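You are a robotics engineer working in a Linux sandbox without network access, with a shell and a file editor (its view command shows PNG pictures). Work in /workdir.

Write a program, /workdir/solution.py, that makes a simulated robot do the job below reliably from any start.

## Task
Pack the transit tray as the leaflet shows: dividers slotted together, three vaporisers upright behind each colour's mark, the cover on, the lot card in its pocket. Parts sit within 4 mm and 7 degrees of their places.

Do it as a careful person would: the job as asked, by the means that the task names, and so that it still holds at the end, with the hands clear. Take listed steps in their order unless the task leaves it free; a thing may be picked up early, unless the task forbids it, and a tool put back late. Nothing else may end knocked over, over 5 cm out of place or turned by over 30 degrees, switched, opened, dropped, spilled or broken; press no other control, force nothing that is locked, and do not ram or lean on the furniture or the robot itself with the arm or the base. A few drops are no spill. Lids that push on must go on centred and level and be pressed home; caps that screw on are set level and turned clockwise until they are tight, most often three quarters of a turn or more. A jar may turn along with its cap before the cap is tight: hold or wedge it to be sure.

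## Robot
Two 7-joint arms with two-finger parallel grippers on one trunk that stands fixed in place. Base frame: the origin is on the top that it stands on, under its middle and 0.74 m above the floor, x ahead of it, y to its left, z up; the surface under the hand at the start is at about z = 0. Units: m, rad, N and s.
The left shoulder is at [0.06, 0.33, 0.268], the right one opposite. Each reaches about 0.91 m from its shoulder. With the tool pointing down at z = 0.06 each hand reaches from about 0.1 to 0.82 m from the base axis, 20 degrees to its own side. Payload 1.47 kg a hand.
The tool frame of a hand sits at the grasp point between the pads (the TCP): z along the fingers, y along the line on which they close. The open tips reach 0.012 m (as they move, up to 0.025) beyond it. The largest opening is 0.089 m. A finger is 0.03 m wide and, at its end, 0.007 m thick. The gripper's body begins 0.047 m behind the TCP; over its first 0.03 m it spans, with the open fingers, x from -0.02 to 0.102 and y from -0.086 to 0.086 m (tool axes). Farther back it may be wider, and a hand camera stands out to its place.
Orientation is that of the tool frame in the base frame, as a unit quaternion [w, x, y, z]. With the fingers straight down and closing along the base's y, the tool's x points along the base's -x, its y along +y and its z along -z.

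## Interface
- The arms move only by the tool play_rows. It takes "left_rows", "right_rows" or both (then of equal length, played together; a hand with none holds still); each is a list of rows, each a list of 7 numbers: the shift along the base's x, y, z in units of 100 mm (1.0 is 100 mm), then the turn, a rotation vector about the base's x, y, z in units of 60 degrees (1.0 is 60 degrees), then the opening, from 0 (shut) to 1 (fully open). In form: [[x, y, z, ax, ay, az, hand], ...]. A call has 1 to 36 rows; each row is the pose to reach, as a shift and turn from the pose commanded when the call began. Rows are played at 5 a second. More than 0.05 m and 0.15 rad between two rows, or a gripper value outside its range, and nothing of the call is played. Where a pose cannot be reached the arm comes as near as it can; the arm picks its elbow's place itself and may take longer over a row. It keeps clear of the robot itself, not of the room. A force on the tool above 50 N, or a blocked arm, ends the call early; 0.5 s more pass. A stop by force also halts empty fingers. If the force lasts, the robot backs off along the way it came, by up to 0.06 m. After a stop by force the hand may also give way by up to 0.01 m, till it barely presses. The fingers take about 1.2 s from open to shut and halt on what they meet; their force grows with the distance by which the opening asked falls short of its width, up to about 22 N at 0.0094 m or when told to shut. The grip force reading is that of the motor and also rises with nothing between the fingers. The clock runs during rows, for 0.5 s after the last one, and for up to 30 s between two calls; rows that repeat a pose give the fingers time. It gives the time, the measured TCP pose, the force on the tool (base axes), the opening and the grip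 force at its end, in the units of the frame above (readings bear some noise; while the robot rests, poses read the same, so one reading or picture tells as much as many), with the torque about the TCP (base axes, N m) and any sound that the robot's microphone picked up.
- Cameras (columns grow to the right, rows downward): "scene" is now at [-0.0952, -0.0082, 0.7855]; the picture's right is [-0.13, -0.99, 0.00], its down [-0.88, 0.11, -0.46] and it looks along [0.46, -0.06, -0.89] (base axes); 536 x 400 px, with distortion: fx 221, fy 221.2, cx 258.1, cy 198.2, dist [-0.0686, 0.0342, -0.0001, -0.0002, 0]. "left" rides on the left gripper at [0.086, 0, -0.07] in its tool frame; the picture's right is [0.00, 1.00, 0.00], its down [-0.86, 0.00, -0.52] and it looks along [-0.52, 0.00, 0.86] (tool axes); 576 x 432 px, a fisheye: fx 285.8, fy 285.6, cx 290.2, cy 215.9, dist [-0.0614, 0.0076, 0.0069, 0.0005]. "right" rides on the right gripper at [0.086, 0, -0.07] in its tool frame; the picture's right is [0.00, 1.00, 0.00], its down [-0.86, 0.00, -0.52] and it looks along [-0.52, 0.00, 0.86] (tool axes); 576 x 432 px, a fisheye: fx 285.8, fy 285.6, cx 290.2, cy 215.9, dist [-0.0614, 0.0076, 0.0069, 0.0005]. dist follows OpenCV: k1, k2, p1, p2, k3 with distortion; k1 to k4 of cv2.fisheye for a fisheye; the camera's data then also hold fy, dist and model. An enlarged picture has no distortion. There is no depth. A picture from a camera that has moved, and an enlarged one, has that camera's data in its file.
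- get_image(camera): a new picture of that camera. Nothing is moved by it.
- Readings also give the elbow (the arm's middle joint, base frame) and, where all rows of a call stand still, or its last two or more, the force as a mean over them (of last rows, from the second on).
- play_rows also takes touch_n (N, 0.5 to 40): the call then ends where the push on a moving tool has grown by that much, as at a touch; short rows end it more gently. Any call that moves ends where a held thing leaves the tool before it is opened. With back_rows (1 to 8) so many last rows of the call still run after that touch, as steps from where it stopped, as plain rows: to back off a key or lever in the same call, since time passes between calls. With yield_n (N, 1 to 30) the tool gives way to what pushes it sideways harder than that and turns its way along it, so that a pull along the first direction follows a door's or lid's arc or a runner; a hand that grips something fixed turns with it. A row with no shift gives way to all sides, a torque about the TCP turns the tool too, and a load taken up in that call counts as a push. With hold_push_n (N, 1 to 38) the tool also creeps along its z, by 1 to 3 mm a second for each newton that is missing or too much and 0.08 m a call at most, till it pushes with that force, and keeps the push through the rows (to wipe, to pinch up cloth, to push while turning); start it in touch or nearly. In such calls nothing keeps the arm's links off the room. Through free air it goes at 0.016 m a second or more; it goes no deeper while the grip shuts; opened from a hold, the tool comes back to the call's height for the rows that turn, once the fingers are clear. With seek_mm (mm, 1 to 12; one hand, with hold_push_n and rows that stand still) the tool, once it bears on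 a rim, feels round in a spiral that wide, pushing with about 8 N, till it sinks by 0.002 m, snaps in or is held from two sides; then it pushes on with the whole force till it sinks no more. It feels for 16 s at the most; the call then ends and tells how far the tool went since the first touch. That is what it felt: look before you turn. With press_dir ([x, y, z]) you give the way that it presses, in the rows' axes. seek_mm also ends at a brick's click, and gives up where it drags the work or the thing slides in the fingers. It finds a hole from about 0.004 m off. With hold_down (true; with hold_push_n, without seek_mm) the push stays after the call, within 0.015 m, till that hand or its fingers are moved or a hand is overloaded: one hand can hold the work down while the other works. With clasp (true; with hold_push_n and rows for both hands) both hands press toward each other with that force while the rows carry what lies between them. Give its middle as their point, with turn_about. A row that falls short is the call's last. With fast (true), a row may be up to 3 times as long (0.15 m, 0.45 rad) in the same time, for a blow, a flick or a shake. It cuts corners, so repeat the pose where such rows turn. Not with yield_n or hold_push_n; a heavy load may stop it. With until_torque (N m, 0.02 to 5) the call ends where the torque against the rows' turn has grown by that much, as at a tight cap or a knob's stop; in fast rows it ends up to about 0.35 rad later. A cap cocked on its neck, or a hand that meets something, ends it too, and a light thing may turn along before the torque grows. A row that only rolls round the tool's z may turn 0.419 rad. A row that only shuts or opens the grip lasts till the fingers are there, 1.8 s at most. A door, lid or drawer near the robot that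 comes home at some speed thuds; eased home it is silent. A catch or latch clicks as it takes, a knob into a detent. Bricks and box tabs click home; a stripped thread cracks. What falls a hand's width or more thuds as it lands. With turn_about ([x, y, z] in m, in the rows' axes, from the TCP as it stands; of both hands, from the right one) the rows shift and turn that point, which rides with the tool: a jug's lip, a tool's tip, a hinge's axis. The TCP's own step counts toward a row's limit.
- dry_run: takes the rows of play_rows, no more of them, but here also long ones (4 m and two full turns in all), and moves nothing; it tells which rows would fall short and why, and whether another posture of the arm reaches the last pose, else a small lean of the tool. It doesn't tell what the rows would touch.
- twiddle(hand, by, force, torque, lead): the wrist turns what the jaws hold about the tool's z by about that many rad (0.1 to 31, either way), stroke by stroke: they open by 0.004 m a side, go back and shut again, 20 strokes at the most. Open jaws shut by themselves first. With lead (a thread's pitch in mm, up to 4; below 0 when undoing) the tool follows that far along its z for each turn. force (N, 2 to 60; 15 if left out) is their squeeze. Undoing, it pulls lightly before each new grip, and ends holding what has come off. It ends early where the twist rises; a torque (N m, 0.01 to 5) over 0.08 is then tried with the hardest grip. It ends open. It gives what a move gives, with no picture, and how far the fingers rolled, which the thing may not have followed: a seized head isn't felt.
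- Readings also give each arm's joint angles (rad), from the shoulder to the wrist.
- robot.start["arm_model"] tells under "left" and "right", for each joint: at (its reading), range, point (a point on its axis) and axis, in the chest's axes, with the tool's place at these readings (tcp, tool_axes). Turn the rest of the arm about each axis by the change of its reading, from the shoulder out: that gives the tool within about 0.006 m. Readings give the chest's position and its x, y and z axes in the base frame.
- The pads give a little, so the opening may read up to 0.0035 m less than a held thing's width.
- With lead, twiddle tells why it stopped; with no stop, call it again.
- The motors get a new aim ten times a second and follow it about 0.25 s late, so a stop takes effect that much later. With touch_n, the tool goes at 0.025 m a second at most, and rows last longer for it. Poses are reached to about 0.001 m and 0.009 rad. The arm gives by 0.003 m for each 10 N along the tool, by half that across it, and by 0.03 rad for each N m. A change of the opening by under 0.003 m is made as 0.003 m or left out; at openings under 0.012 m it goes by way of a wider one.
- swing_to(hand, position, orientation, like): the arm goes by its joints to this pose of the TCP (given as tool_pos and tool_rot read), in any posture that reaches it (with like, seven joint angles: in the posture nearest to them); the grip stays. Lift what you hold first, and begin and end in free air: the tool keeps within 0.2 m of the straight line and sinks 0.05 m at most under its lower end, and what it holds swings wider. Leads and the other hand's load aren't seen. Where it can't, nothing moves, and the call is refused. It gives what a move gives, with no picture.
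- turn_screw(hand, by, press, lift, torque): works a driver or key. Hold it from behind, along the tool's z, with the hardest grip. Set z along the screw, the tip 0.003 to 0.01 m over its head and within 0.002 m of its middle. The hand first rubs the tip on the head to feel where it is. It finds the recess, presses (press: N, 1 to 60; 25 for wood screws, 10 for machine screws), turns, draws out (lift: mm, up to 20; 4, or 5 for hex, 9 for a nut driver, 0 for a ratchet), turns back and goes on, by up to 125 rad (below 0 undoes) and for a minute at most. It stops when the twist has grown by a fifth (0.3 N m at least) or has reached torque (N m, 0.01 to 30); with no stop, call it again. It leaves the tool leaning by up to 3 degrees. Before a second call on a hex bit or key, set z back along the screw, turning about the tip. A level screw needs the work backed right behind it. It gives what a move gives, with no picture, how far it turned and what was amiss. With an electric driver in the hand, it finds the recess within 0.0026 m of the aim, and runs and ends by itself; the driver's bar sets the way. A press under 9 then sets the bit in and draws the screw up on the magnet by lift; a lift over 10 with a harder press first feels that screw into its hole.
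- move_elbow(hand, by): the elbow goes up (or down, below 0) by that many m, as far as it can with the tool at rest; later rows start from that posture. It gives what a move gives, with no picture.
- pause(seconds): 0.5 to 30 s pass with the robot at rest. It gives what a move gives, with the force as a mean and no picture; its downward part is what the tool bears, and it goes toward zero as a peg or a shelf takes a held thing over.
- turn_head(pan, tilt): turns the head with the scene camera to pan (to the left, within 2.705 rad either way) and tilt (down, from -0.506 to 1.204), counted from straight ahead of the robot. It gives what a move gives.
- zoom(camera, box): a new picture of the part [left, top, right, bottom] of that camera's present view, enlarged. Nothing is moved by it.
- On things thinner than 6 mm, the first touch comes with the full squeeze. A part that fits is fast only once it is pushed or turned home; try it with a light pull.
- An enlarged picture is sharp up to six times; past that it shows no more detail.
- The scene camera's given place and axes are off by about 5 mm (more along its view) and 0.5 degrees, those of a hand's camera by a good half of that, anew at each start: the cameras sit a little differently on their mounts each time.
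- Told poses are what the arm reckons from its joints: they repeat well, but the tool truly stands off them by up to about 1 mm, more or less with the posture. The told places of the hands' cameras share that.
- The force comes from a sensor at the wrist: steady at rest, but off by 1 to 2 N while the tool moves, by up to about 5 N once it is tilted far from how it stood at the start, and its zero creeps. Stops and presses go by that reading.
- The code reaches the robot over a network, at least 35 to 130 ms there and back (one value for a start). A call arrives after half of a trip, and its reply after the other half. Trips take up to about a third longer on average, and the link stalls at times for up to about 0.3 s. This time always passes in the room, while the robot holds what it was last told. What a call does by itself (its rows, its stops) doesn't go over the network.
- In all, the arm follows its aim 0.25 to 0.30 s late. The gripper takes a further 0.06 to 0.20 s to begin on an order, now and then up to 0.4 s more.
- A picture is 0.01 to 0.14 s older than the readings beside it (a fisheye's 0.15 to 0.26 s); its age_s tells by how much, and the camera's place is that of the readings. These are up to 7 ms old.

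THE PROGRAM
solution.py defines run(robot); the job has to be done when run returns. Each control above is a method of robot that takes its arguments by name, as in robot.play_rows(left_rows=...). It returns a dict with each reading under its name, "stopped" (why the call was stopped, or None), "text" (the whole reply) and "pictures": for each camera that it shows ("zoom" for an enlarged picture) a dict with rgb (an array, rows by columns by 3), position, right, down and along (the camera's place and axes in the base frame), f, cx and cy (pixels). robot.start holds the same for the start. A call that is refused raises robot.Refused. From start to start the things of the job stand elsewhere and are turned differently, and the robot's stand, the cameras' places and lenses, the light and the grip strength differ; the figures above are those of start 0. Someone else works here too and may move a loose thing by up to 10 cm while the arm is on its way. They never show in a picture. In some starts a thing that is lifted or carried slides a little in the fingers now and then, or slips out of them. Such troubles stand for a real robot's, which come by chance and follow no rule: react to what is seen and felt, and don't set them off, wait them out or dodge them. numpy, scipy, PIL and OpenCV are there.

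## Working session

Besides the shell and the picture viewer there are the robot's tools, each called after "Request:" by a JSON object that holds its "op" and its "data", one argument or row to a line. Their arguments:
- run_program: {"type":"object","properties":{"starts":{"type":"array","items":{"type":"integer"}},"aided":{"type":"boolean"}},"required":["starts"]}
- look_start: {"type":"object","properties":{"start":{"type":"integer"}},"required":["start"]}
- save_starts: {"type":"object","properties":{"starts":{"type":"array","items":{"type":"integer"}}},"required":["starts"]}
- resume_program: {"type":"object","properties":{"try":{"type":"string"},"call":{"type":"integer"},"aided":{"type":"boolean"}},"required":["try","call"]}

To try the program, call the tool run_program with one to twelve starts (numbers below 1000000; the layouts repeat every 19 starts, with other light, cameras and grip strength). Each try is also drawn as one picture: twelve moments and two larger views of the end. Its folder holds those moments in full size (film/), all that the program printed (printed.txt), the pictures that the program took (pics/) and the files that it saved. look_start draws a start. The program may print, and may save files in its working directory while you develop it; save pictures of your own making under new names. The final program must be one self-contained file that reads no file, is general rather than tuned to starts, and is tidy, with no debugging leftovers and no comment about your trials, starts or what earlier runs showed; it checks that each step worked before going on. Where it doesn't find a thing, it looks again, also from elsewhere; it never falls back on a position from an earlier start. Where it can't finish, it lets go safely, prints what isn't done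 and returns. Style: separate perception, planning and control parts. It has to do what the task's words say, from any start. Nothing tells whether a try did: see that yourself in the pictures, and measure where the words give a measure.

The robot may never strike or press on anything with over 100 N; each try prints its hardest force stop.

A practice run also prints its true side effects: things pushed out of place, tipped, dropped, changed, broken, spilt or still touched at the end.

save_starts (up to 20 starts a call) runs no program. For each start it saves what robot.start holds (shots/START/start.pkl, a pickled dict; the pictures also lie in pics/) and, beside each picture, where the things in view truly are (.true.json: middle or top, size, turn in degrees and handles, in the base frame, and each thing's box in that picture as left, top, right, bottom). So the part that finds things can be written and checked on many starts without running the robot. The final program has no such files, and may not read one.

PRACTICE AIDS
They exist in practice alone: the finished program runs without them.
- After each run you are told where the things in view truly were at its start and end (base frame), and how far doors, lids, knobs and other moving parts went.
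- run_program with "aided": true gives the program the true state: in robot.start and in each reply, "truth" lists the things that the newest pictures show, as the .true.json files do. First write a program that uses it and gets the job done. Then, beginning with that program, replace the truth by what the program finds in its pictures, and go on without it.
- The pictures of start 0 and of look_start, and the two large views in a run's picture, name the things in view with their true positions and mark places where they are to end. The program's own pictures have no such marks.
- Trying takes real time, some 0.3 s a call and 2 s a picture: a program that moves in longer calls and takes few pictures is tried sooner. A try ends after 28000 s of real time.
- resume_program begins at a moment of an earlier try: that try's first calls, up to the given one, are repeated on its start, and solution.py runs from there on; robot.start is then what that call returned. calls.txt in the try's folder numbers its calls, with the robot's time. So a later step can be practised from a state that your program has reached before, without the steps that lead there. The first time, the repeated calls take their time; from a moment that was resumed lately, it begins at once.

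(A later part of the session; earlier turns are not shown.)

```bash
cd /workdir && cat m2.py && cat m6.py && cat m7.py && cat m8.py && cat solution.py && cat showlog.py mont.py
```

```text
from fitlib import *
from m1 import V
import mont,pickle
def tray(p):
    S=[];ix,iy,H=p['ix'],p['iy'],38
    gx=[-p['px'],0,p['px']];gy=[-p['py']/2,p['py']/2];c=p['cw']/2;w=p['gw']/2
    xs=[-ix]+[g+s*c for g in gx for s in(-1,1)]+[ix];ys=[-iy]+[g+s*c for g in gy for s in(-1,1)]+[iy]
    for s in(-1,1):
        for a,b in zip(xs[::2],xs[1::2]): S+=[((a+1,s*iy,H),(b-1,s*iy,H)),((a+2,s*iy,p['fz']),(b-2,s*iy,p['fz']))]
        for a,b in zip(ys[::2],ys[1::2]): S+=[((s*ix,a+1,H),(s*ix,b-1,H)),((s*ix,a+2,p['fz']),(s*ix,b-2,p['fz']))]
        for g in gx:
            for e in(-1,1): S+=[((g+e*w,s*iy,8),(g+e*w,s*iy,34))]
        for g in gy:
            for e in(-1,1): S+=[((s*ix,g+e*w,8),(s*ix,g+e*w,34))]
    S+=loop(-p['bx'],p['bx'],-p['by'],p['by'],p['bz'],6)+loop(-p['bx'],p['bx'],-p['by'],p['by'],0,6)
    S+=loop(p['k0'],p['k1'],-p['ky'],p['ky'],p['kz'],3)
    S+=loop(p['sx']-p['sw']/2,p['sx']+p['sw']/2,-p['sy'],p['sy'],p['kz']-p['sc'],0.5)
    for k in range(4):
        x=(k-1.5)*p['px'];y=-p['by']-0.1;a,b=x-p['mw']/2,x+p['mw']/2
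        S+=[((a+1,y,p['m0']),(b-1,y,p['m0'])),((a+1,y,p['m1']),(b-1,y,p['m1'])),((a,y,p['m0']+1),(a,y,p['m1']-1)),((b,y,p['m0']+1),(b,y,p['m1']-1))]
    ox,oy=ix+8,iy+8
    B=[((-ox,-oy,0),(-ix,oy,H)),((ix,-oy,0),(ox,oy,H)),((-ox,-oy,0),(ox,-iy,H)),((-ox,iy,0),(ox,oy,H)),((-ox,-oy,-5),(ox,oy,p['fz'])),
       ((-p['bx'],-p['by'],-5),(-ix,p['by'],p['bz'])),((ix,-p['by'],-5),(p['bx'],p['by'],p['bz'])),((-p['bx'],-p['by'],-5),(p['bx'],-iy,p['bz'])),((-p['bx'],iy,-5),(p['bx'],p['by'],p['bz'])),((p['k0'],-p['ky'],-5),(p['k1'],p['ky'],p['kz']-p['sc']))]
    return S,B,Rz(np.radians(p['yaw'])),np.array([p['x'],p['y'],p['z']])*1e-3
if __name__=='__main__':
    par=dict(x=285.5,y=-61.5,z=0,yaw=-86,ix=83.5,iy=41,px=42.5,py=28.3,cw=7,gw=3.8,fz=4,bx=96.5,by=54,bz=22,k0=96.5,k1=110.3,ky=36,kz=24,sx=103.4,sw=3.6,sy=31,sc=1.5,mw=30,m0=5,m1=17)
    names=['top','topR','topRz','topL','front','frontR','frontslot','side','sidez','rackfront']
    views=[(n,V[n]) for n in names]
    cs=['c%d'%i for i in range(6)]
    par,cam=fit(tray,par,['x','y','yaw']+cs,views,[5,4,3,2,1.5],prior={k:(0,3) for k in cs})
    print({k:round(v,2) for k,v in par.items()})
    free=[k for k in par if k not in('cw','z')]
    par,cam=fit(tray,par,free,views,[2,1.5,1,0.7,0.5,0.4],prior={k:(0,3) for k in cs})
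    print({k:float(round(v,2)) for k,v in par.items()})
    pickle.dump(par,open('traypar.pkl','wb'))
    mont.mont([overlay(tray,par,cam,n,V[n],gain=1.6) for n in ['topR','front','frontR','sidez']],'v/a.png',2)
from m5 import *
def rr(a,b,r,z,n=4):
    S=loop(-a,a,-b,b,z,min(r,b-0.01))
    S=S[:2]
    for sx in(-1,1):
        for sy in(-1,1):
            t=np.linspace(0,np.pi/2,n+1);P=[(sx*(a-r+r*np.cos(u)),sy*(b-r+r*np.sin(u)),z) for u in t]
            S+=list(zip(P[:-1],P[1:]))
    return S
def cover(p):
    S=loop(-p['a'],p['a'],-p['b'],p['b'],p['h'],5)+loop(-p['a'],p['a'],-p['b'],p['b'],0,5)
    S+=rr(p['ha'],p['hb'],p['hr'],p['h'])+rr(p['ha'],p['hb'],p['hr'],p['hz'])
    B=[((-p['ha']+2,-p['hb'],p['h']-2),(p['ha']-2,p['hb'],p['hz']-0.1)),((-p['a'],-p['b'],-5),(p['a'],p['b'],p['h']))]
    return S,B,Rz(np.radians(p['yaw'])),np.array([p['x'],p['y'],0])*1e-3
views=[(t+str(k),corr(o['pictures']['zoom'],CR)) for k,(t,c,o) in enumerate(L) if t.startswith('cover')]
def ray(p,u,v):
    d=np.c_[p['right'],p['down'],p['along']]@[(u-p['cx'])/p['f'],(v-p['cy'])/p['f'],1];return p['position'],d/np.linalg.norm(d)
def tri(obs):
    A=np.zeros((3,3));b=np.zeros(3)
    for p,u,v in obs:
        o,d=ray(p,u,v);M=np.eye(3)-np.outer(d,d);A+=M;b+=M@o
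    return np.linalg.solve(A,b)*1e3
def m(k,x,y): return (views[k][1],575-(x/0.85-576*k),575-y/0.85)
if __name__=='__main__':
    c1=tri([m(0,131,131),m(1,625,265),m(2,1122,263)]);c2=tri([m(0,262,104),m(1,686,129),m(2,1178,165)]);c3=tri([m(0,183,486),m(1,961,377),m(2,1433,349)])
    print(c1,c2,c3)
    c=(c2+c3)/2
    par=dict(x=c[0],y=c[1],yaw=np.degrees(np.arctan2(*(c1-c3)[1::-1])),a=np.linalg.norm(c1-c3)/2,b=np.linalg.norm(c1-c2)/2,h=c[2],ha=25,hb=6,hr=5,hz=c[2]+20)
    print(par)
    par,cam=fit(cover,par,list(par),views,[3,2,1.5,1,0.7],step=2)
    print({k:float(round(v,2)) for k,v in par.items()})
    mont.mont([overlay(cover,par,cam,n,p,sc=1.5) for n,p in views],'v/b.png',2)
from m6 import *
def sil(a,b,r,z0,z1,eye):
    S=[]
    ang=np.linspace(0,2*np.pi,720,endpoint=False)
    P=np.c_[np.sign(np.cos(ang))*(a-r)+r*np.cos(ang),np.sign(np.sin(ang))*(b-r)+r*np.sin(ang)]
    d=P-eye[:2];c=-eye[:2];t=np.arctan2(c[0]*d[:,1]-c[1]*d[:,0],d@c)
    return [((*P[i],z0),(*P[i],z1)) for i in(t.argmin(),t.argmax())]
views=[(n,corr(V[n],CL)) for n in('vap','vapz','vaptop')]
def vap(p):
    R=Rz(np.radians(p['yaw']));t=np.array([p['x'],p['y'],0])*1e-3
    S=rr(p['sa'],p['sb'],p['sb']-0.01,p['H'])+rr(p['ta'],p['tb'],p['tb']-0.5,p['H'])+rr(p['ma'],p['mb'],p['mr'],p['mz'])+rr(p['a'],p['b'],p['r'],p['z1'])+rr(p['a'],p['b'],p['r'],p['b0'])+rr(p['a'],p['b'],p['r'],p['b1'])+rr(p['fa'],p['fb'],p['fr'],0)
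    S+=sil(p['a'],p['b'],p['r'],10,70,(views[0][1]['position']-t)@R*1e3)
    B=[((-p['a']+3,-p['b']+1,-5),(p['a']-3,p['b']-1,p['z1'])),((-p['a']+1,-p['b']+3,-5),(p['a']-1,p['b']-3,p['z1'])),((-p['ma']+2,-p['mb']+0.5,0),(p['ma']-2,p['mb']-.5,p['H']-1))]
    return S,B,R,t
par=dict(x=354,y=175,yaw=-67,H=109,sa=4,sb=1.5,ta=10,tb=4,ma=11,mb=5,mr=4.5,mz=98,a=19,b=12,r=8,z1=92,b0=74,b1=80,fa=18.5,fb=11.5,fr=8)
ims=[]
for n,p in views: ims.append(overlay(vap,par,lambda a,b,c:c,n,p,sc=1.2))
par,cam=fit(vap,par,['x','y','yaw'],views,[1.5,1],step=1)
par,cam=fit(vap,par,list(par),views,[2,1.5,1,0.7,.5],step=1)
print({k:float(round(v,2)) for k,v in par.items()})
for n,p in views: ims.append(overlay(vap,par,cam,n,p,sc=1.2))
mont.mont(ims,'v/a.png',3)
from m7 import *
import m6
par=dict(x=356.04,y=175.5,yaw=-67.1,H=109.3,sa=4.1,sb=1.45,ta=10,tb=4,ma=11.2,mb=5.2,mr=5,mz=97.5,a=19,b=12,r=9,z1=91.5,b0=73,b1=78,fa=18,fb=11,fr=8)
par,cam=fit(vap,par,[k for k in par if k not in('fa','fb','fr')],views,[0.8,0.7,.5,0.4],step=1)
print({k:float(round(v,2)) for k,v in par.items()})
ims=[overlay(vap,par,cam,n,p,sc=1.0) for n,p in views]
def cover(p):
    S=loop(-p['a'],p['a'],-p['b'],p['b'],p['h'],5)+loop(-p['a'],p['a'],-p['b'],p['b'],0,5)
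    S+=rr(p['ha'],p['hb'],p['hr'],p['h'])+rr(p['ha'],p['hb'],p['hr'],p['hz'])
    B=[((-p['ha']+3,-p['hb'],p['h']-2),(p['ha']-3,p['hb'],p['hz']-0.1)),((-p['ha'],-p['hb']+3,p['h']-2),(p['ha'],p['hb']-3,p['hz']-0.1)),((-p['a'],-p['b'],-5),(p['a'],p['b'],p['h']))]
    return S,B,Rz(np.radians(p['yaw'])),np.array([p['x'],p['y'],0])*1e-3
par=dict(x=282.2,y=-284.8,yaw=-17.9,a=95.5,b=53.3,h=96,ha=27.5,hb=7.2,hr=6,hz=118)
par,cam=fit(cover,par,list(par),m6.views,[1,0.7,0.5,0.5],step=2)
print({k:float(round(v,2)) for k,v in par.items()})
ims+=[overlay(cover,par,cam,n,p,sc=1.) for n,p in m6.views[:3]]
def rack(p):
    S=[];B=[];t=p['t']/2
    for k in range(6):
        y=24*k*p['s']+p.get('dy%d'%k,0);a=[p['L'],p['L'],p['S'],p['S'],p['S'],p['C']][k];h=p['h'] if k<5 else p['hc'];tt=t if k<5 else p['tc']/2
        xs=[-a,-44.5-1.5,-41+1.5,-3.5,3.5,41-1.5,44.5+1.5,a] if k<2 else [-a,a]
        for x0,x1 in zip(xs[::2],xs[1::2]):
            for e in(-1,1): S+=[((x0+1,y+e*tt,h),(x1-1,y+e*tt,h))]
        for e in(-1,1): S+=[((e*a,y-tt,25),(e*a,y-tt,h-1)),((e*a,y-tt+0.3,h),(e*a,y+tt-0.3,h))]
        if k==0:
            for g in(-42.6,0,42.6):
                for e in(-1,1): S+=[((g+e*p['gw']/2,y-tt,30),(g+e*p['gw']/2,y-tt,46))]
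                S+=[((g-1.2,y-tt,p['sz']),(g+1.2,y-tt,p['sz']))]
        B.append(((-a,y-tt-0.3,4),(a,y+tt+0.3,h+0.3)))
    return S,B,Rz(np.radians(p['yaw'])),np.array([p['x'],p['y'],0])*1e-3
rv=[(n,corr(V[n],CR)) for n in('rackfront','rackfrontz','racktop','racksidez','front','top')]
par=dict(x=379.5,y=-56.8,yaw=-91,t=2.6,s=1,L=88,S=45.6,C=30,h=50,hc=56,tc=2,gw=3.4,sz=27)
par,cam=fit(rack,par,['x','y','yaw'],rv,[1.2,1,0.7],step=2)
par,cam=fit(rack,par,list(par)+['dy%d'%k for k in range(6)],rv,[1,0.7,0.5,0.5],step=2,prior={'dy%d'%k:(0,0.5) for k in range(6)})
print({k:float(round(v,2)) for k,v in par.items()})
ims+=[overlay(rack,par,cam,n,p,sc=1.) for n,p in rv[1:4]]
mont.mont(ims,'v/a.png',3)
import numpy as np, cv2, pickle
from scipy.spatial.transform import Rotation as Rot
def q2R(q): return Rot.from_quat([q[1],q[2],q[3],q[0]]).as_matrix()
def R2q(R):
    q=Rot.from_matrix(R).as_quat(); return [float(q[3]),float(q[0]),float(q[1]),float(q[2])]
DOWN=np.diag([-1.,1,-1])
def Rz(a): return Rot.from_rotvec([0,0,a]).as_matrix()
def Ry(a): return Rot.from_rotvec([0,a,0]).as_matrix()
def Rx(a): return Rot.from_rotvec([a,0,0]).as_matrix()
class Arm:
    def __init__(s,robot,side):
        s.r=robot;s.side=side
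        s.p=np.array(robot.start[side+'_tool_pos']);s.R=q2R(robot.start[side+'_tool_rot']);s.g=robot.start[side+'_grip_width']/0.089
        s.g=min(1,s.g)
    def go(s,p,R=None,g=None,step=0.04,ast=0.14,**kw):
        p=np.array(p,float);R=s.R if R is None else R;g=s.g if g is None else g
        d=p-s.p;w=Rot.from_matrix(R@s.R.T).as_rotvec()
        n=max(1,int(np.ceil(max(np.linalg.norm(d)/step,np.linalg.norm(w)/ast))))
        rows=[[*map(float,d*(i+1)/n*10),*map(float,w*(i+1)/n/(np.pi/3)),float(g)] for i in range(n)]
        o=s.r.play_rows(**{s.side+'_rows':rows},**kw)
        s.p,s.R,s.g=p,R,g
        if o['stopped']:
            s.p=np.array(o[s.side+'_tool_pos']);s.R=q2R(o[s.side+'_tool_rot'])
        return o
def proj(pic,P):
    P=np.atleast_2d(P)-pic['position']
    X=P@np.array([pic['right'],pic['down'],pic['along']]).T
    m=pic.get('model');fy=pic.get('fy',pic['f'])
    if m=='fisheye':
        r=np.hypot(X[:,0],X[:,1]);t=np.arctan2(r,X[:,2]);k=pic['dist']
        td=t*(1+k[0]*t**2+k[1]*t**4+k[2]*t**6+k[3]*t**8);s=td/np.maximum(r,1e-9)
        x,y=X[:,0]*s,X[:,1]*s
    else:
        x,y=X[:,0]/X[:,2],X[:,1]/X[:,2]
        if m=='radial':
            k=pic['dist'];r2=x*x+y*y;s=1+k[0]*r2+k[1]*r2*r2+k[4]*r2**3
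            x,y=x*s+2*k[2]*x*y+k[3]*(r2+2*x*x),y*s+k[2]*(r2+2*y*y)+2*k[3]*x*y
    return np.c_[pic['cx']+pic['f']*x,pic['cy']+fy*y]
CAMP=np.array([0.086,0,-0.07])
CAMR=np.array([[0,1,0],[-0.8557,0,-0.5175],[-0.5175,0,0.8557]]).T
def tool_for_cam(campos,target,yaw):
    """tool pose so that camera at campos looks at target; yaw = heading used when looking straight down"""
    a=np.array(target,float)-campos;a/=np.linalg.norm(a)
    r=Rz(yaw)@np.array([0,1.,0]);r-=a*(r@a);r/=np.linalg.norm(r)
    Rc=np.c_[r,np.cross(a,r),a];R=Rc@CAMR.T
    U,_,V=np.linalg.svd(R);R=U@V
    return campos-R@CAMP,R
class Log:
    def __init__(s,robot): s.r=robot;s.L=[];s.base={c:dict(robot.start['pictures'][c]) for c in robot.start['pictures']}
    def img(s,cam,tag=''):
        o=s.r.get_image(camera=cam);s.L.append((tag,cam,o));return o['pictures'][cam]
    def zoom(s,cam,box,tag='',state=None):
        o=s.r.zoom(camera=cam,box=[int(round(b)) for b in box]);o['state']=state;s.L.append((tag,cam,o));return o['pictures']['zoom']
    def zoom_at(s,cam,state,P,half,tag=''):
        pic=dict(s.base[cam])
        if cam!='scene':
            R=q2R(state[cam+'_tool_rot']);Rc=R@CAMR
            pic.update(position=np.array(state[cam+'_tool_pos'])+R@CAMP,right=Rc[:,0],down=Rc[:,1],along=Rc[:,2])
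        u,v=proj(pic,P)[0];h,w=pic['rgb'].shape[:2]
        return s.zoom(cam,[max(0,u-half),max(0,v-half),min(w,u+half),min(h,v+half)],tag,state)
    def save(s): pickle.dump(s.L,open('log.pkl','wb'))
class Kin:
    def __init__(s,start,side):
        m=start['arm_model'][side];C=np.array(start['chest axes']).T;c=np.array(start['chest position'])
        s.q0=np.array(m['at']);s.lim=np.array(m['range']);s.pt=np.array(m['point'])@C.T+c;s.ax=np.array(m['axis'])@C.T
        s.ax/=np.linalg.norm(s.ax,axis=1)[:,None]
        s.p0=C@np.array(m['tcp'])+c;U,_,V=np.linalg.svd(C@np.array(m['tool_axes']).T);s.R0=U@V
    def fk(s,q):
        R=np.eye(3);t=np.zeros(3);A=[];P=[]
        for i in range(7):
            A.append(R@s.ax[i]);P.append(R@s.pt[i]+t)
            Ri=cv2.Rodrigues(s.ax[i]*(q[i]-s.q0[i]))[0]
            t=t+R@(s.pt[i]-Ri@s.pt[i]);R=R@Ri
        p=R@s.p0+t;A=np.array(A);P=np.array(P)
        return p,R@s.R0,np.vstack([np.cross(A,p-P).T,A.T]),P
    def ik(s,p,R,q,free=(0,1,3,4,5,6)):
        q=np.array(q,float);free=list(free)
        for _ in range(80):
            pp,RR,J,_=s.fk(q);e=np.r_[p-pp,0.3*cv2.Rodrigues(R@RR.T)[0].ravel()]
            if np.linalg.norm(e)<2e-5: return q
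            J=J[:,free]*np.array([1,1,1,.3,.3,.3])[:,None]
            d=J.T@np.linalg.solve(J@J.T+1e-4*np.eye(6),e);q[free]+=d*min(1,0.4/np.abs(d).max())
        return None
    def natural(s,p,R):
        w=p-R[:,2]*0.247-s.pt[0];h=np.arctan2(w[1],w[0])*s.ax[0][2]
        best=None
        for q7 in(0.,):
            q=s.ik(p,R,[h,0,0,2.0,0,1.3,q7])
            if q is not None:
                q[6]=(q[6]+np.pi)%(2*np.pi)-np.pi;return q
class Arm2:
    def __init__(s,robot,side,st):
        s.r=robot;s.side=side;s.st=st;s.K=Kin(robot.start,side);s.g=min(1.,st['o'][side+'_grip_width']/0.0888)
    @property
    def p(s): return np.array(s.st['o'][s.side+'_tool_pos'])
    @property
    def R(s): return q2R(s.st['o'][s.side+'_tool_rot'])
    @property
    def q(s): return np.array(s.st['o'][s.side+'_joint angles'])
    def swing(s,p,R):
        p=np.array(p,float);q=s.K.natural(p,R)
        o=s.r.swing_to(hand=s.side,position=p.tolist(),orientation=R2q(R),like=np.clip(q,s.K.lim[:,0],s.K.lim[:,1]).tolist());s.st['o']=o
        s.rep('swing',p,R,o);return o
    def rep(s,t,p,R,o):
        print(t,s.side,'t',o['time_s'],'err',np.round((s.p-p)*1e3,1),np.round(Rot.from_matrix(s.R@R.T).as_rotvec()*1e3),'q',s.q,'F',o[s.side+'_force'],'w',o[s.side+'_grip_width'],o[s.side+'_grasp_force'],o['stopped'])
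    def go(s,p=None,R=None,g=None,step=0.04,ast=0.14,hold=0,**kw):
        p=s.p if p is None else np.array(p,float);R=s.R if R is None else R;g=s.g if g is None else g
        d=p-s.p;w=Rot.from_matrix(R@s.R.T).as_rotvec()
        n=max(1,int(np.ceil(max(np.linalg.norm(d)/step,np.linalg.norm(w)/ast))))
        rows=[[*map(float,d*(i+1)/n*10),*map(float,w*(i+1)/n/(np.pi/3)),float(g)] for i in range(n)]
        rows+=rows[-1:]*hold
        o=s.r.play_rows(**{s.side+'_rows':rows},**kw);s.st['o']=o;s.g=g
        s.rep('go',p,R,o);return o
    def grip(s,g):
        o=s.r.play_rows(**{s.side+'_rows':[[0,0,0,0,0,0,float(g)]]*2});s.st['o']=o;s.g=g;s.rep('grip',s.p,s.R,o);return o
def zoom_pts(G,cam,state,P,tag,m=4):
    pic=dict(G.base[cam])
    if cam!='scene':
        R=q2R(state[cam+'_tool_rot']);Rc=R@CAMR
        pic.update(position=np.array(state[cam+'_tool_pos'])+R@CAMP,right=Rc[:,0],down=Rc[:,1],along=Rc[:,2])
    uv=proj(pic,P);h,w=pic['rgb'].shape[:2];lo=uv.min(0)-m;hi=uv.max(0)+m
    return G.zoom(cam,[max(0,lo[0]),max(0,lo[1]),min(w,hi[0]),min(h,hi[1])],tag,state)
def boxpts(c,half,R=np.eye(3)):
    return np.array([c+R@(np.array(half)*[a,b,d]) for a in(-1,0,1) for b in(-1,0,1) for d in(-1,1)])
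def run(robot):
    st={'o':robot.start};L=Arm2(robot,'left',st);R=Arm2(robot,'right',st);G=Log(robot)
    try:
        T=np.array([0.286,-0.068,0.019]);TP=boxpts(T,[0.104,0.054,0.019],Rz(np.radians(-86.4)))
        def look(arm,P,tag):
            o=robot.pause(seconds=0.5);st['o']=o;return zoom_pts(G,arm.side,o,P,tag)
        for arm,other,park,yaws in((R,L,[0.3,0.45,0.35],[4,-86,-176,-266]),(L,R,[0.3,-0.45,0.35],[4,94,184,274])):
            other.swing(park,Rz(np.pi)@DOWN)
            for z in(0.22,):
                for k,y in enumerate(yaws):
                    p=[0.286,-0.062,z];Q=Rz(np.radians(y))@DOWN
                    if k==0: arm.swing(p,Q)
                    arm.go(p,Q);arm.go(p,Q);look(arm,TP,f'cal_{z}_{y}')
            for p,y in(([0.286,-0.02,0.14],-86),([0.286,-0.10,0.14],94),([0.25,-0.06,0.14],-176),([0.34,-0.06,0.30],4),([0.25,-0.15,0.30],94)):
                Q=Rz(np.radians(y))@DOWN;arm.swing(p,Q);look(arm,TP,f'cal2_{p}_{y}')
            if arm is R:
                C=np.array([0.325,-0.295,0.06]);CP=boxpts(C,[0.11,0.07,0.06])
                for p,y in(([0.36,-0.295,0.28],-30),([0.33,-0.28,0.26],-90),([0.33,-0.22,0.2],-90),([0.28,-0.29,0.26],180)):
                    Q=Rz(np.radians(y))@DOWN;R.swing(p,Q);look(R,CP,f'cover_{y}')
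                R.go([0.3,-0.3,0.33])
        # gripper shape
        P=np.array([0.36,-0.05,0.30])
        L.swing([0.3,0.35,0.35],Rz(-np.pi/2)@DOWN)
        R.swing(P,Rz(np.pi/2)@DOWN)
        p,Q=tool_for_cam(P+[0,0.33,0.08],P+[0,0,0.06],-np.pi/2);print(p,Q)
        p=np.array([0.36,0.22,0.36]);Q=Rz(-np.pi/2)@Ry(-0.85)@DOWN;L.swing(p,Q)
        GP=boxpts(P+[0,0,0.08],[0.11,0.03,0.11])
        look(L,GP,'grip_open');R.grip(0.3);look(L,GP,'grip_0.3');R.grip(0.0);look(L,GP,'grip_shut')
        look(L,boxpts(P+[0,0,0.01],[0.04,0.02,0.04]),'grip_shutz')
        R.swing(P,Rz(np.pi)@DOWN);look(L,GP,'grip_side')
        look(L,boxpts(P+[0,0,0.01],[0.04,0.02,0.04]),'grip_sidez')
        R.grip(1);look(L,GP,'grip_side_open')
    finally:
        G.save()
import pickle,cv2,mont,sys
L=pickle.load(open(sys.argv[1]+'/log.pkl','rb'))
pat=sys.argv[2] if len(sys.argv)>2 else ''
ims=[]
for tag,cam,o in L:
    if not any(x in tag for x in pat.split(',')): continue
    p=list(o['pictures'].values())[0]
    im=p['rgb'][:,:,::-1]
    im=(im[::-1,::-1] if cam!='scene' else im).copy();cv2.putText(im,tag,(3,14),0,0.5,(0,255,255),1);ims.append(im)
mont.mont(ims,'v/a.png',int(sys.argv[3]) if len(sys.argv)>3 else 3,float(sys.argv[4]) if len(sys.argv)>4 else 1)
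import sys,cv2,numpy as np
def mont(files,out,cols=3,scale=1.0,rot=False):
    ims=[cv2.imread(f) if isinstance(f,str) else f for f in files]
    if rot: ims=[i[::-1,::-1].copy() for i in ims]
    h=max(i.shape[0] for i in ims);w=max(i.shape[1] for i in ims)
    rows=(len(ims)+cols-1)//cols
    M=np.zeros((rows*h,cols*w,3),np.uint8)
    for k,i in enumerate(ims):
        y,x=k//cols*h,k%cols*w
        M[y:y+i.shape[0],x:x+i.shape[1]]=i
        if isinstance(files[k],str): cv2.putText(M,files[k].split('/')[-1][:-4],(x+3,y+14),0,0.5,(0,255,255),1)
    if scale!=1: M=cv2.resize(M,None,fx=scale,fy=scale,interpolation=cv2.INTER_AREA if scale<1 else cv2.INTER_CUBIC)
    cv2.imwrite(out,M)
if __name__=='__main__':
    mont(sys.argv[4:],sys.argv[1],int(sys.argv[2]),abs(float(sys.argv[3])),float(sys.argv[3])<0)
```

View /workdir/start0/pics/000_scene.png

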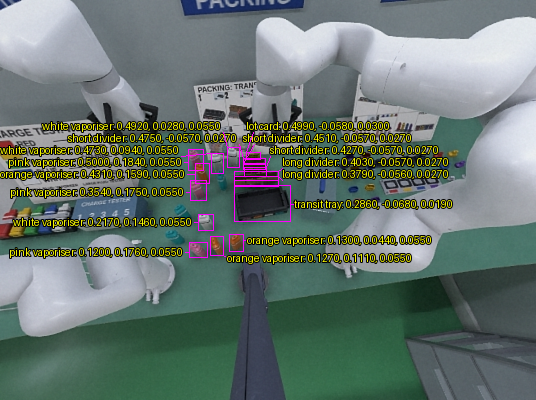

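```bash
cd /workdir && python3 showlog.py runs/004_start0 "" 5 0.6 && python3 - <<'E'
import pickle
for r in ('004','005'):
    L=pickle.load(open(f'runs/{r}_start0/log.pkl','rb'))
    print([(t,c) for t,c,o in L])
E
```

```text
[('top', 'right'), ('topR', 'right'), ('topRz', 'right'), ('topL', 'right'), ('front', 'right'), ('frontR', 'right'), ('frontslot', 'right'), ('rackfront', 'right'), ('rackfrontz', 'right'), ('racktop', 'right'), ('side', 'right'), ('sidez', 'right'), ('rackside', 'right'), ('racksidez', 'right'), ('covertop', 'right'), ('coverside', 'right'), ('vap', 'left'), ('vapz', 'left'), ('vaptop', 'left'), ('l', 'left')]
[('cal_0.22_4', 'right'), ('cal_0.22_-86', 'right'), ('cal_0.22_-176', 'right'), ('cal_0.22_-266', 'right'), ('cal2_[0.286, -0.02, 0.14]_-86', 'right'), ('cal2_[0.286, -0.1, 0.14]_94', 'right'), ('cal2_[0.25, -0.06, 0.14]_-176', 'right'), ('cal2_[0.34, -0.06, 0.3]_4', 'right'), ('cal2_[0.25, -0.15, 0.3]_94', 'right'), ('cover_-30', 'right'), ('cover_-90', 'right'), ('cover_-90', 'right'), ('cover_180', 'right'), ('cal_0.22_4', 'left'), ('cal_0.22_94', 'left'), ('cal_0.22_184', 'left'), ('cal_0.22_274', 'left'), ('cal2_[0.286, -0.02, 0.14]_-86', 'left'), ('cal2_[0.286, -0.1, 0.14]_94', 'left'), ('cal2_[0.25, -0.06, 0.14]_-176', 'left'), ('cal2_[0.34, -0.06, 0.3]_4', 'left'), ('cal2_[0.25, -0.15, 0.3]_94', 'left'), ('grip_open', 'left'), ('grip_0.3', 'left'), ('grip_shut', 'left'), ('grip_shutz', 'left'), ('grip_side', 'left'), ('grip_sidez', 'left'), ('grip_side_open', 'left')]
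```

View /workdir/v/a.png

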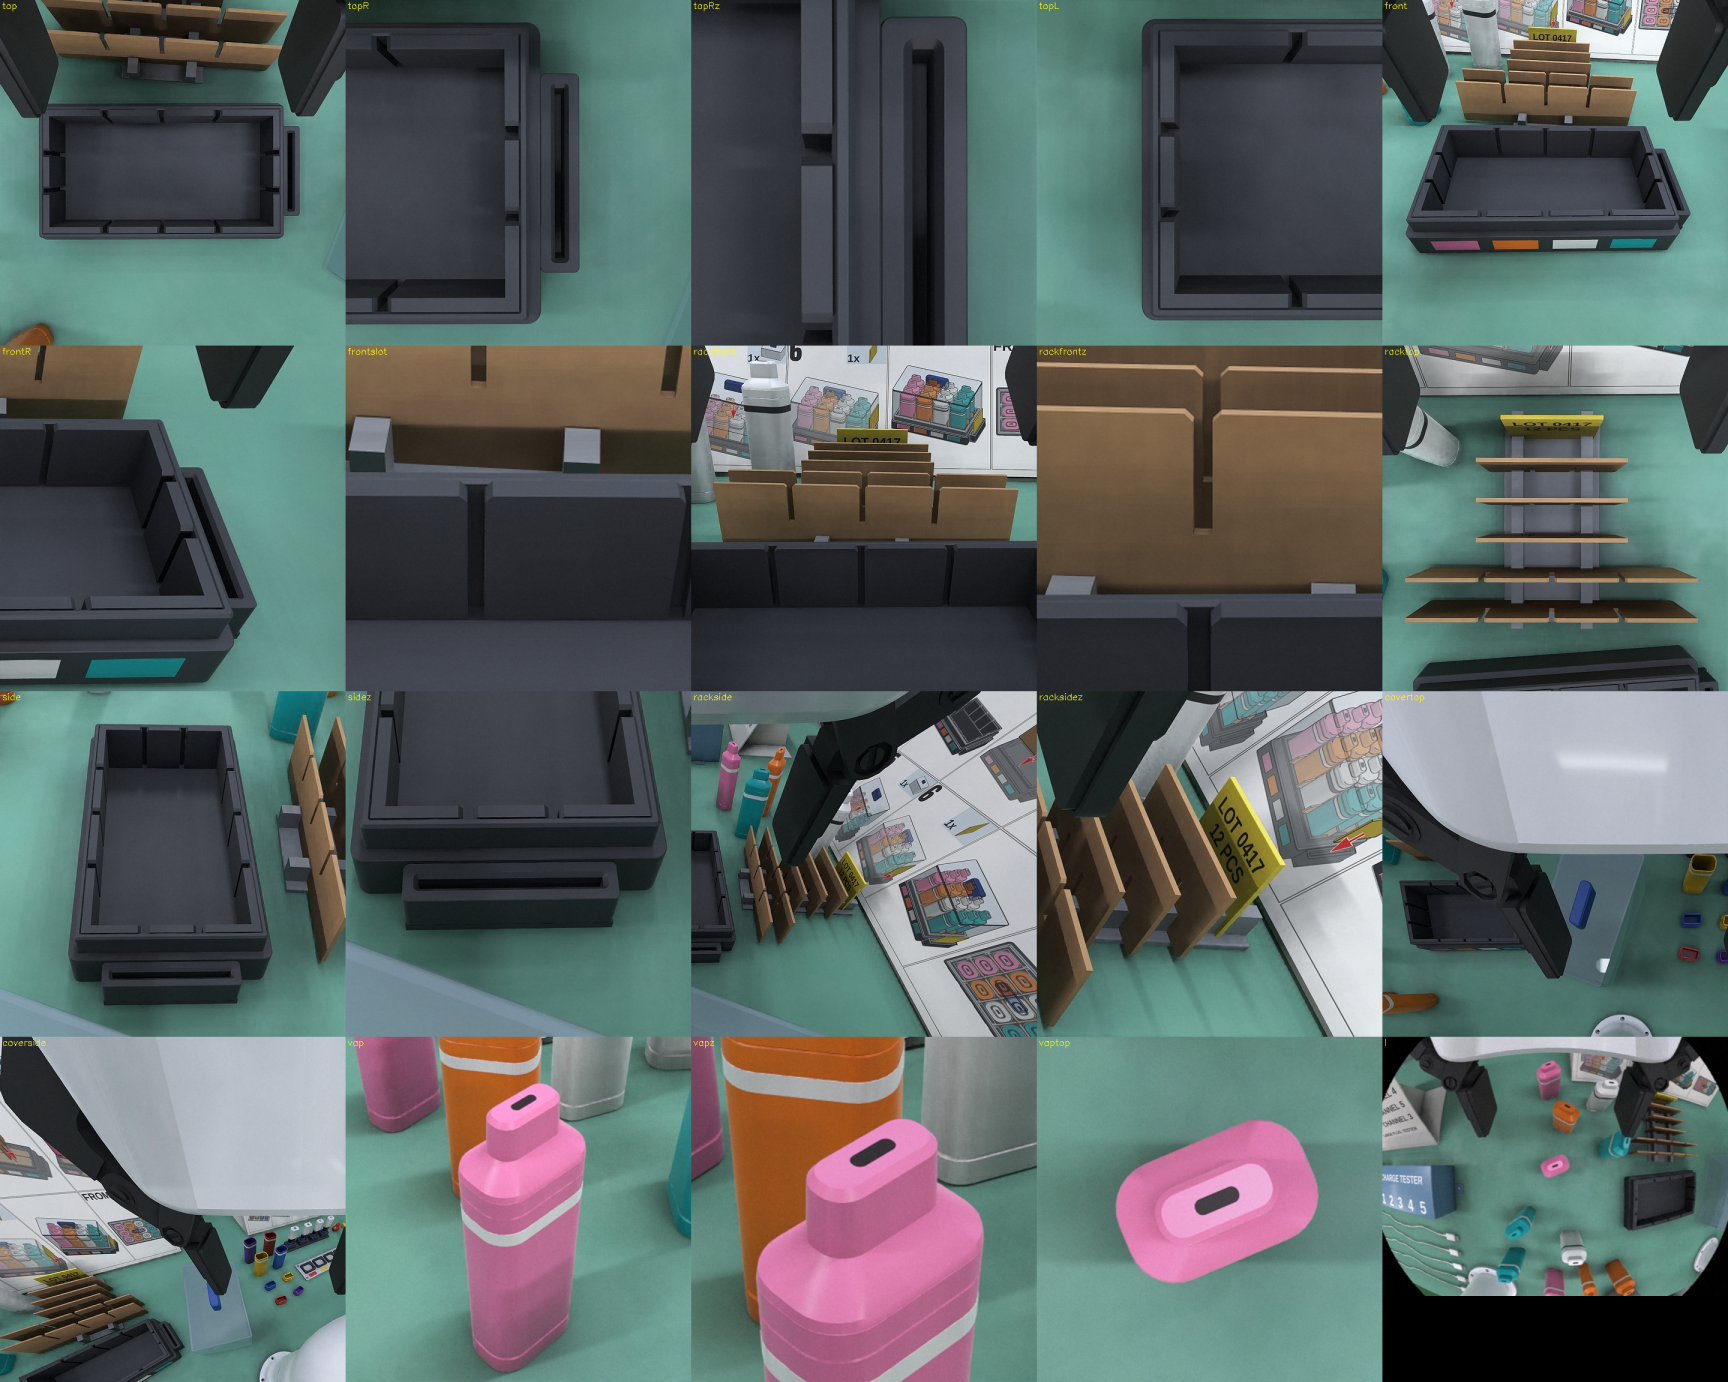

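View /workdir/v/scenes12.png

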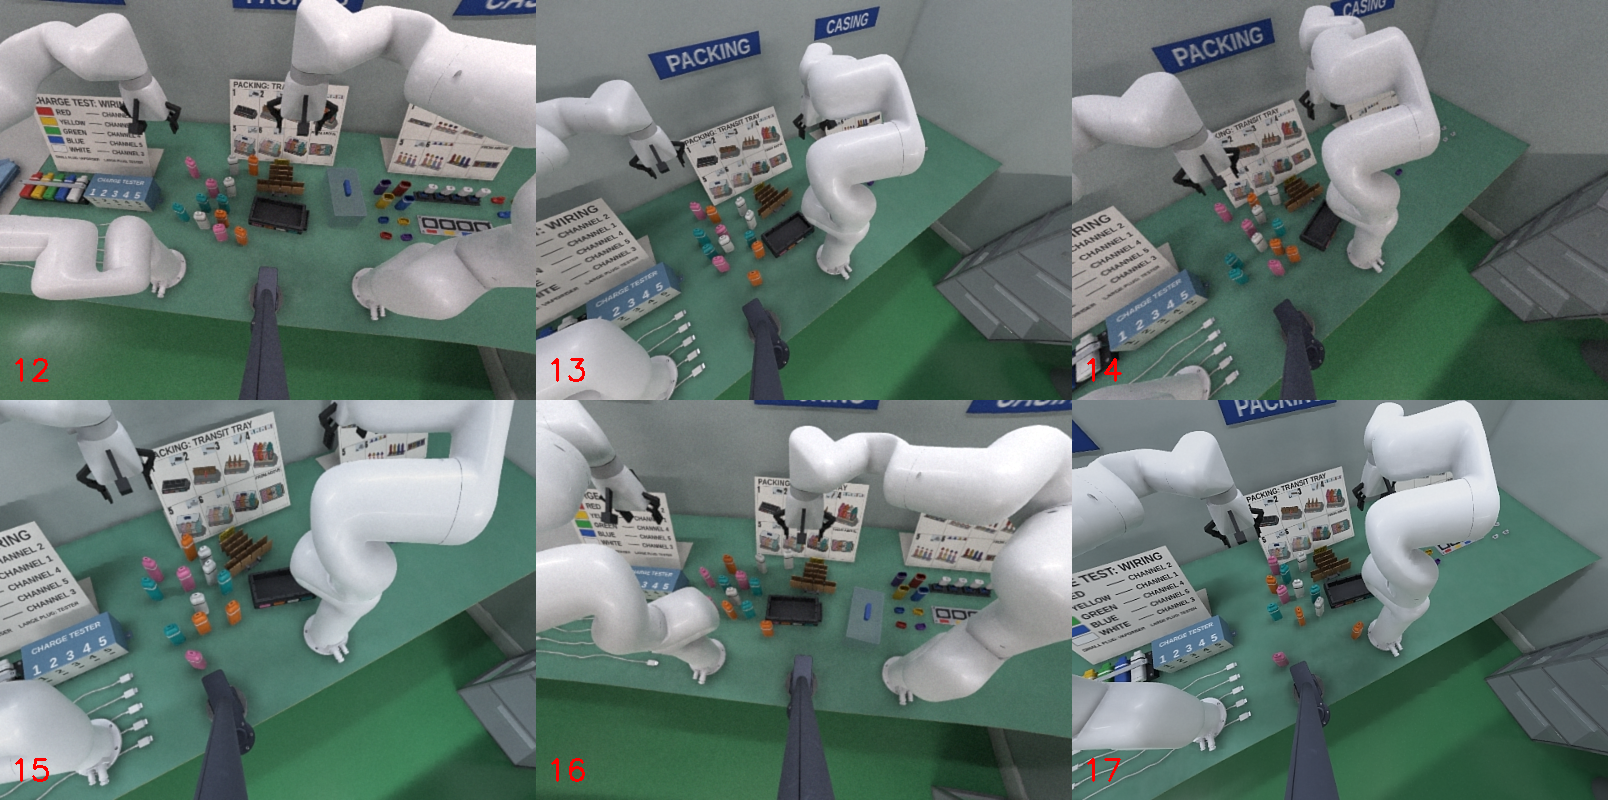

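```bash
cd /workdir && cat k1.py; python3 - <<'E'
import pickle,json,glob,numpy as np
np.set_printoptions(precision=3,suppress=True,linewidth=200)
for s in range(19):
    st=pickle.load(open(f'shots/{s}/start.pkl','rb'))
    T={}
    for f in glob.glob(f'shots/{s}/pics/*.true.json'):
        d=json.load(open(f))
        if s==0 and 'scene' in f: print(str(d)[:600])
        L=d if isinstance(d,list) else d.get('things',d)
        for t in L: T[(t['name'],tuple(t.get('middle',t.get('top'))))]=t
    tr=[t for k,t in T.items() if 'tray' in k[0]]
    print(s,st['left_tool_pos'],st['right_tool_pos'],st['head pan, tilt'],[ (t.get('middle'),t.get('turn')) for t in tr], st['chest position'], st['arm_model']['right']['point'][0])
print(st['arm_model']['right']['range'],st['arm_model']['left']['range'])
E
```

```text
from lib0 import *
np.set_printoptions(precision=4,suppress=True,linewidth=160)
for s in range(8):
    d=pickle.load(open(f'shots/{s}/start.pkl','rb'))
    for side in('left','right'):
        K=Kin(d,side);p,R,J,P=K.fk(K.q0*0);pic=d['pictures'][side]
        Rt=K.R0;Rc=np.c_[pic['right'],pic['down'],pic['along']]
        print(s,side,'zero',p,'cam',Rt.T@(pic['position']-K.p0)*1e3,Rot.from_matrix((Rt@CAMR).T@Rc).as_rotvec()*1e3,pic['f'],pic['cx'],pic['cy'],pic['rgb'].shape, (K.p0-d[side+'_tool_pos'])*1e3)
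d=pickle.load(open(f'shots/0/start.pkl','rb'))
for side in('left','right'):
    K=Kin(d,side);print(K.fk(K.q0*0)[3],K.fk(K.q0*0)[2][3:].T)
    for r in(0.12,0.15,0.18,0.22,0.3,0.5,0.65,0.7,0.72):
        for z in (0.065,0.13,0.26):
            print(side,r,z,K.natural(np.array([0.06+r,K.pt[0][1],z]),Rz(np.pi/2)@DOWN))
L=pickle.load(open('runs/004_start0/log.pkl','rb'))
for t,c,o in L:
    K=Kin(d,c);p,R,_,_=K.fk(o['state'][c+'_joint angles']) if o.get('state') else (None,)*4
    if p is None: continue
    pic=o['pictures']['zoom'];Rt=q2R(o['state'][c+'_tool_rot']);Rc=np.c_[pic['right'],pic['down'],pic['along']]
    print(t,(p-o['state'][c+'_tool_pos'])*1e3,Rot.from_matrix(R@Rt.T).as_rotvec()*1e3,CAMR@Rc.T@(pic['position']-o['state'][c+'_tool_pos'])*1e3,Rot.from_matrix((Rt@CAMR).T@Rc).as_rotvec()*1e3,list(o.keys()) if t=='top' else '')
{'time_s': 0.0, 'things': [{'name': 'transit tray', 'centre': [0.286, -0.068, 0.019], 'size': [0.207, 0.108, 0.038], 'yaw': -86.0, 'tilt': 0, 'foot_top_z': [0.0, 0.038], 'box': [234, 185, 290, 221]}, {'name': 'long divider', 'centre': [0.379, -0.056, 0.027], 'size': [0.176, 0.003, 0.046], 'yaw': -91.0, 'tilt': 0, 'foot_top_z': [0.004, 0.05], 'box': [234, 176, 278, 186]}, {'name': 'long divider', 'centre': [0.403, -0.057, 0.027], 'size': [0.176, 0.003, 0.046], 'yaw': -91.0, 'tilt': 0, 'foot_top_z': [0.004, 0.05], 'box': [234, 171, 278, 180]}, {'name': 'short divider', 'centre': [0.427, -0.057, Traceback (most recent call last):
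  File "<stdin>", line 10, in <module>
TypeError: 'NoneType' object is not iterable
```

```bash
cd /workdir && cat > truth.py <<'E'
import json,glob
def truth(s):
    T={}
    for f in glob.glob(f'/workdir/shots/{s}/pics/*.true.json'):
        for t in json.load(open(f))['things']: T[(t['name'],tuple(t.get('centre',t.get('top',()))))]=t
    return list(T.values())
E
python3 - <<'E'
import pickle,json,glob,numpy as np
from truth import truth
np.set_printoptions(precision=3,suppress=True,linewidth=200)
for s in range(19):
    st=pickle.load(open(f'shots/{s}/start.pkl','rb'))
    T=truth(s)
    f=lambda n:[(t['centre'][:2],t['yaw']) for t in T if n in t['name']]
    print(s,st['left_tool_pos'],st['right_tool_pos'],'tray',f('tray'),'card',f('card'),'cover',f('cover'), np.round(st['chest position'],4), st['arm_model']['right']['point'][0])
    v=np.array([t['centre'][:2] for t in T if 'vap' in t['name']])
    print('    vap n',len(v),'minR right',np.linalg.norm(v-[0.06,-0.33],axis=1).min().round(3),'left',np.linalg.norm(v-[0.06,0.33],axis=1).min().round(3),'post',np.linalg.norm(v,axis=1).min().round(3), 'xmax',v[:,0].max())
print(st['arm_model']['right']['range'],st['arm_model']['left']['range'])
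E
```

```text
0 [0.3759, 0.2708, 0.3515] [0.3784, -0.0988, 0.302] tray [([0.286, -0.068], -86.0)] card [([0.499, -0.058], -91.0)] cover [] [-0.     0.     0.268] [0.06, -0.33, 0.0]
    vap n 9 minR right 0.38 left 0.165 post 0.137 xmax 0.5
1 [0.3783, 0.266, 0.3275] [0.549, -0.3298, 0.2162] tray [([0.227, -0.054], -101.0)] card [([0.452, -0.07], -90.0)] cover [] [-0.    -0.     0.268] [0.06, -0.33, 0.0]
    vap n 9 minR right 0.452 left 0.181 post 0.147 xmax 0.433
2 [0.4737, 0.3532, 0.2505] [0.3791, -0.0993, 0.3108] tray [([0.243, -0.058], -78.0)] card [([0.484, -0.133], -109.0)] cover [] [-0.    -0.     0.268] [0.06, -0.33, 0.0]
    vap n 9 minR right 0.398 left 0.177 post 0.144 xmax 0.502
3 [0.4008, 0.2316, 0.2665] [0.4253, -0.1835, 0.2945] tray [([0.241, -0.108], 60.0)] card [([0.495, -0.115], -80.0)] cover [] [0.    0.    0.268] [0.06, -0.33, 0.0]
    vap n 9 minR right 0.408 left 0.173 post 0.223 xmax 0.448
4 [0.3521, 0.2995, 0.3271] [0.4623, 0.0166, 0.3074] tray [([0.229, -0.043], -93.0)] card [([0.447, -0.048], -89.0)] cover [] [0.    0.    0.268] [0.06, -0.33, 0.0]
    vap n 9 minR right 0.425 left 0.102 post 0.134 xmax 0.427
5 [0.432, 0.3133, 0.2899] [0.4388, -0.1478, 0.2928] tray [([0.235, -0.058], -76.0)] card [([0.48, -0.092], -116.0)] cover [] [0.    0.    0.268] [0.06, -0.33, 0.0]
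    vap n 9 minR right 0.44 left 0.215 post 0.159 xmax 0.473
6 [0.4611, -0.0288, 0.2436] [0.3686, -0.3511, 0.3499] tray [([0.26, -0.265], -92.0)] card [([0.475, -0.273], -98.0)] cover [] [0.    0.    0.268] [0.06, -0.33, 0.0]
    vap n 9 minR right 0.203 left 0.396 post 0.187 xmax 0.491
7 [0.4053, 0.2955, 0.2762] [0.3749, -0.1125, 0.3425] tray [([0.265, -0.048], -86.0)] card [([0.495, -0.03], -84.0)] cover [] [-0.    -0.     0.268] [0.06, -0.33, 0.0]
    vap n 9 minR right 0.475 left 0.195 post 0.189 xmax 0.481
8 [0.3463, 0.307, 0.3381] [0.4488, -0.113, 0.2682] tray [([0.248, -0.065], -74.0)] card [([0.492, -0.029], -88.0)] cover [] [-0.    -0.     0.268] [0.06, -0.33, 0.0]
    vap n 9 minR right 0.448 left 0.257 post 0.205 xmax 0.471
9 [0.4835, 0.4009, 0.312] [0.3753, -0.1117, 0.3505] tray [([0.224, -0.08], -99.0)] card [([0.452, -0.07], -90.0)] cover [] [0.    0.    0.268] [0.06, -0.33, 0.0]
    vap n 9 minR right 0.318 left 0.217 post 0.116 xmax 0.454
10 [0.3831, 0.2605, 0.3022] [0.3873, -0.0587, 0.2991] tray [([0.275, -0.069], -79.0)] card [([0.502, -0.07], -90.0)] cover [] [-0.    -0.     0.268] [0.06, -0.33, 0.0]
    vap n 9 minR right 0.438 left 0.226 post 0.175 xmax 0.444
11 [0.3394, 0.1966, 0.3499] [0.3831, -0.0831, 0.3294] tray [([0.282, -0.105], -97.0)] card [([0.502, -0.07], -90.0)] cover [] [ 0.    -0.     0.268] [0.06, -0.33, 0.0]
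    vap n 9 minR right 0.374 left 0.15 post 0.174 xmax 0.476
12 [0.4002, 0.3535, 0.2925] [0.3884, -0.0484, 0.3342] tray [([0.284, -0.024], -97.0)] card [([0.502, -0.02], -90.0)] cover [] [0.    0.    0.268] [0.06, -0.33, 0.0]
    vap n 9 minR right 0.443 left 0.186 post 0.204 xmax 0.465
13 [0.5636, 0.0301, 0.2664] [0.4239, -0.4808, 0.2903] tray [([0.238, -0.25], -87.0)] card [([0.49, -0.254], -79.0)] cover [] [ 0.    -0.     0.268] [0.06, -0.33, 0.0]
    vap n 9 minR right 0.278 left 0.358 post 0.152 xmax 0.512
14 [0.3895, -0.0417, 0.3204] [0.4463, -0.4461, 0.3388] tray [([0.242, -0.287], -66.0)] card [([0.492, -0.29], -90.0)] cover [] [-0.     0.     0.268] [0.06, -0.33, 0.0]
    vap n 9 minR right 0.254 left 0.398 post 0.197 xmax 0.506
15 [0.5079, 0.0043, 0.2998] [0.3824, -0.509, 0.3537] tray [([0.244, -0.296], -106.0)] card [([0.485, -0.215], -75.0)] cover [] [-0.     0.     0.268] [0.06, -0.33, 0.0]
    vap n 9 minR right 0.264 left 0.316 post 0.14 xmax 0.479
16 [0.3823, 0.5149, 0.3123] [0.3901, 0.0323, 0.2755] tray [([0.261, 0.048], -88.0)] card [([0.479, -0.024], -95.0)] cover [] [-0.    -0.     0.268] [0.06, -0.33, 0.0]
    vap n 9 minR right 0.473 left 0.171 post 0.212 xmax 0.465
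17 [0.463, 0.0045, 0.278] [0.4467, -0.4593, 0.261] tray [([0.279, -0.306], -98.0)] card [([0.502, -0.27], -90.0)] cover [] [ 0.    -0.     0.268] [0.06, -0.33, 0.0]
    vap n 9 minR right 0.107 left 0.292 post 0.132 xmax 0.497
18 [0.4016, 0.23, 0.3063] [0.4526, -0.0965, 0.2829] tray [([0.283, -0.096], -87.0)] card [([0.498, -0.085], -97.0)] cover [] [-0.    -0.     0.268] [0.06, -0.33, 0.0]
    vap n 9 minR right 0.443 left 0.194 post 0.165 xmax 0.492
[[-3.05433, 3.05433], [-2.02458, 2.05949], [-3.05433, 3.05433], [-0.05236, 3.15905], [-3.05433, 3.05433], [-1.65806, 3.10669], [-3.05433, 3.05433]] [[-3.05433, 3.05433], [-2.02458, 2.05949], [-3.05433, 3.05433], [-0.05236, 3.15905], [-3.05433, 3.05433], [-1.65806, 3.10669], [-3.05433, 3.05433]]
```

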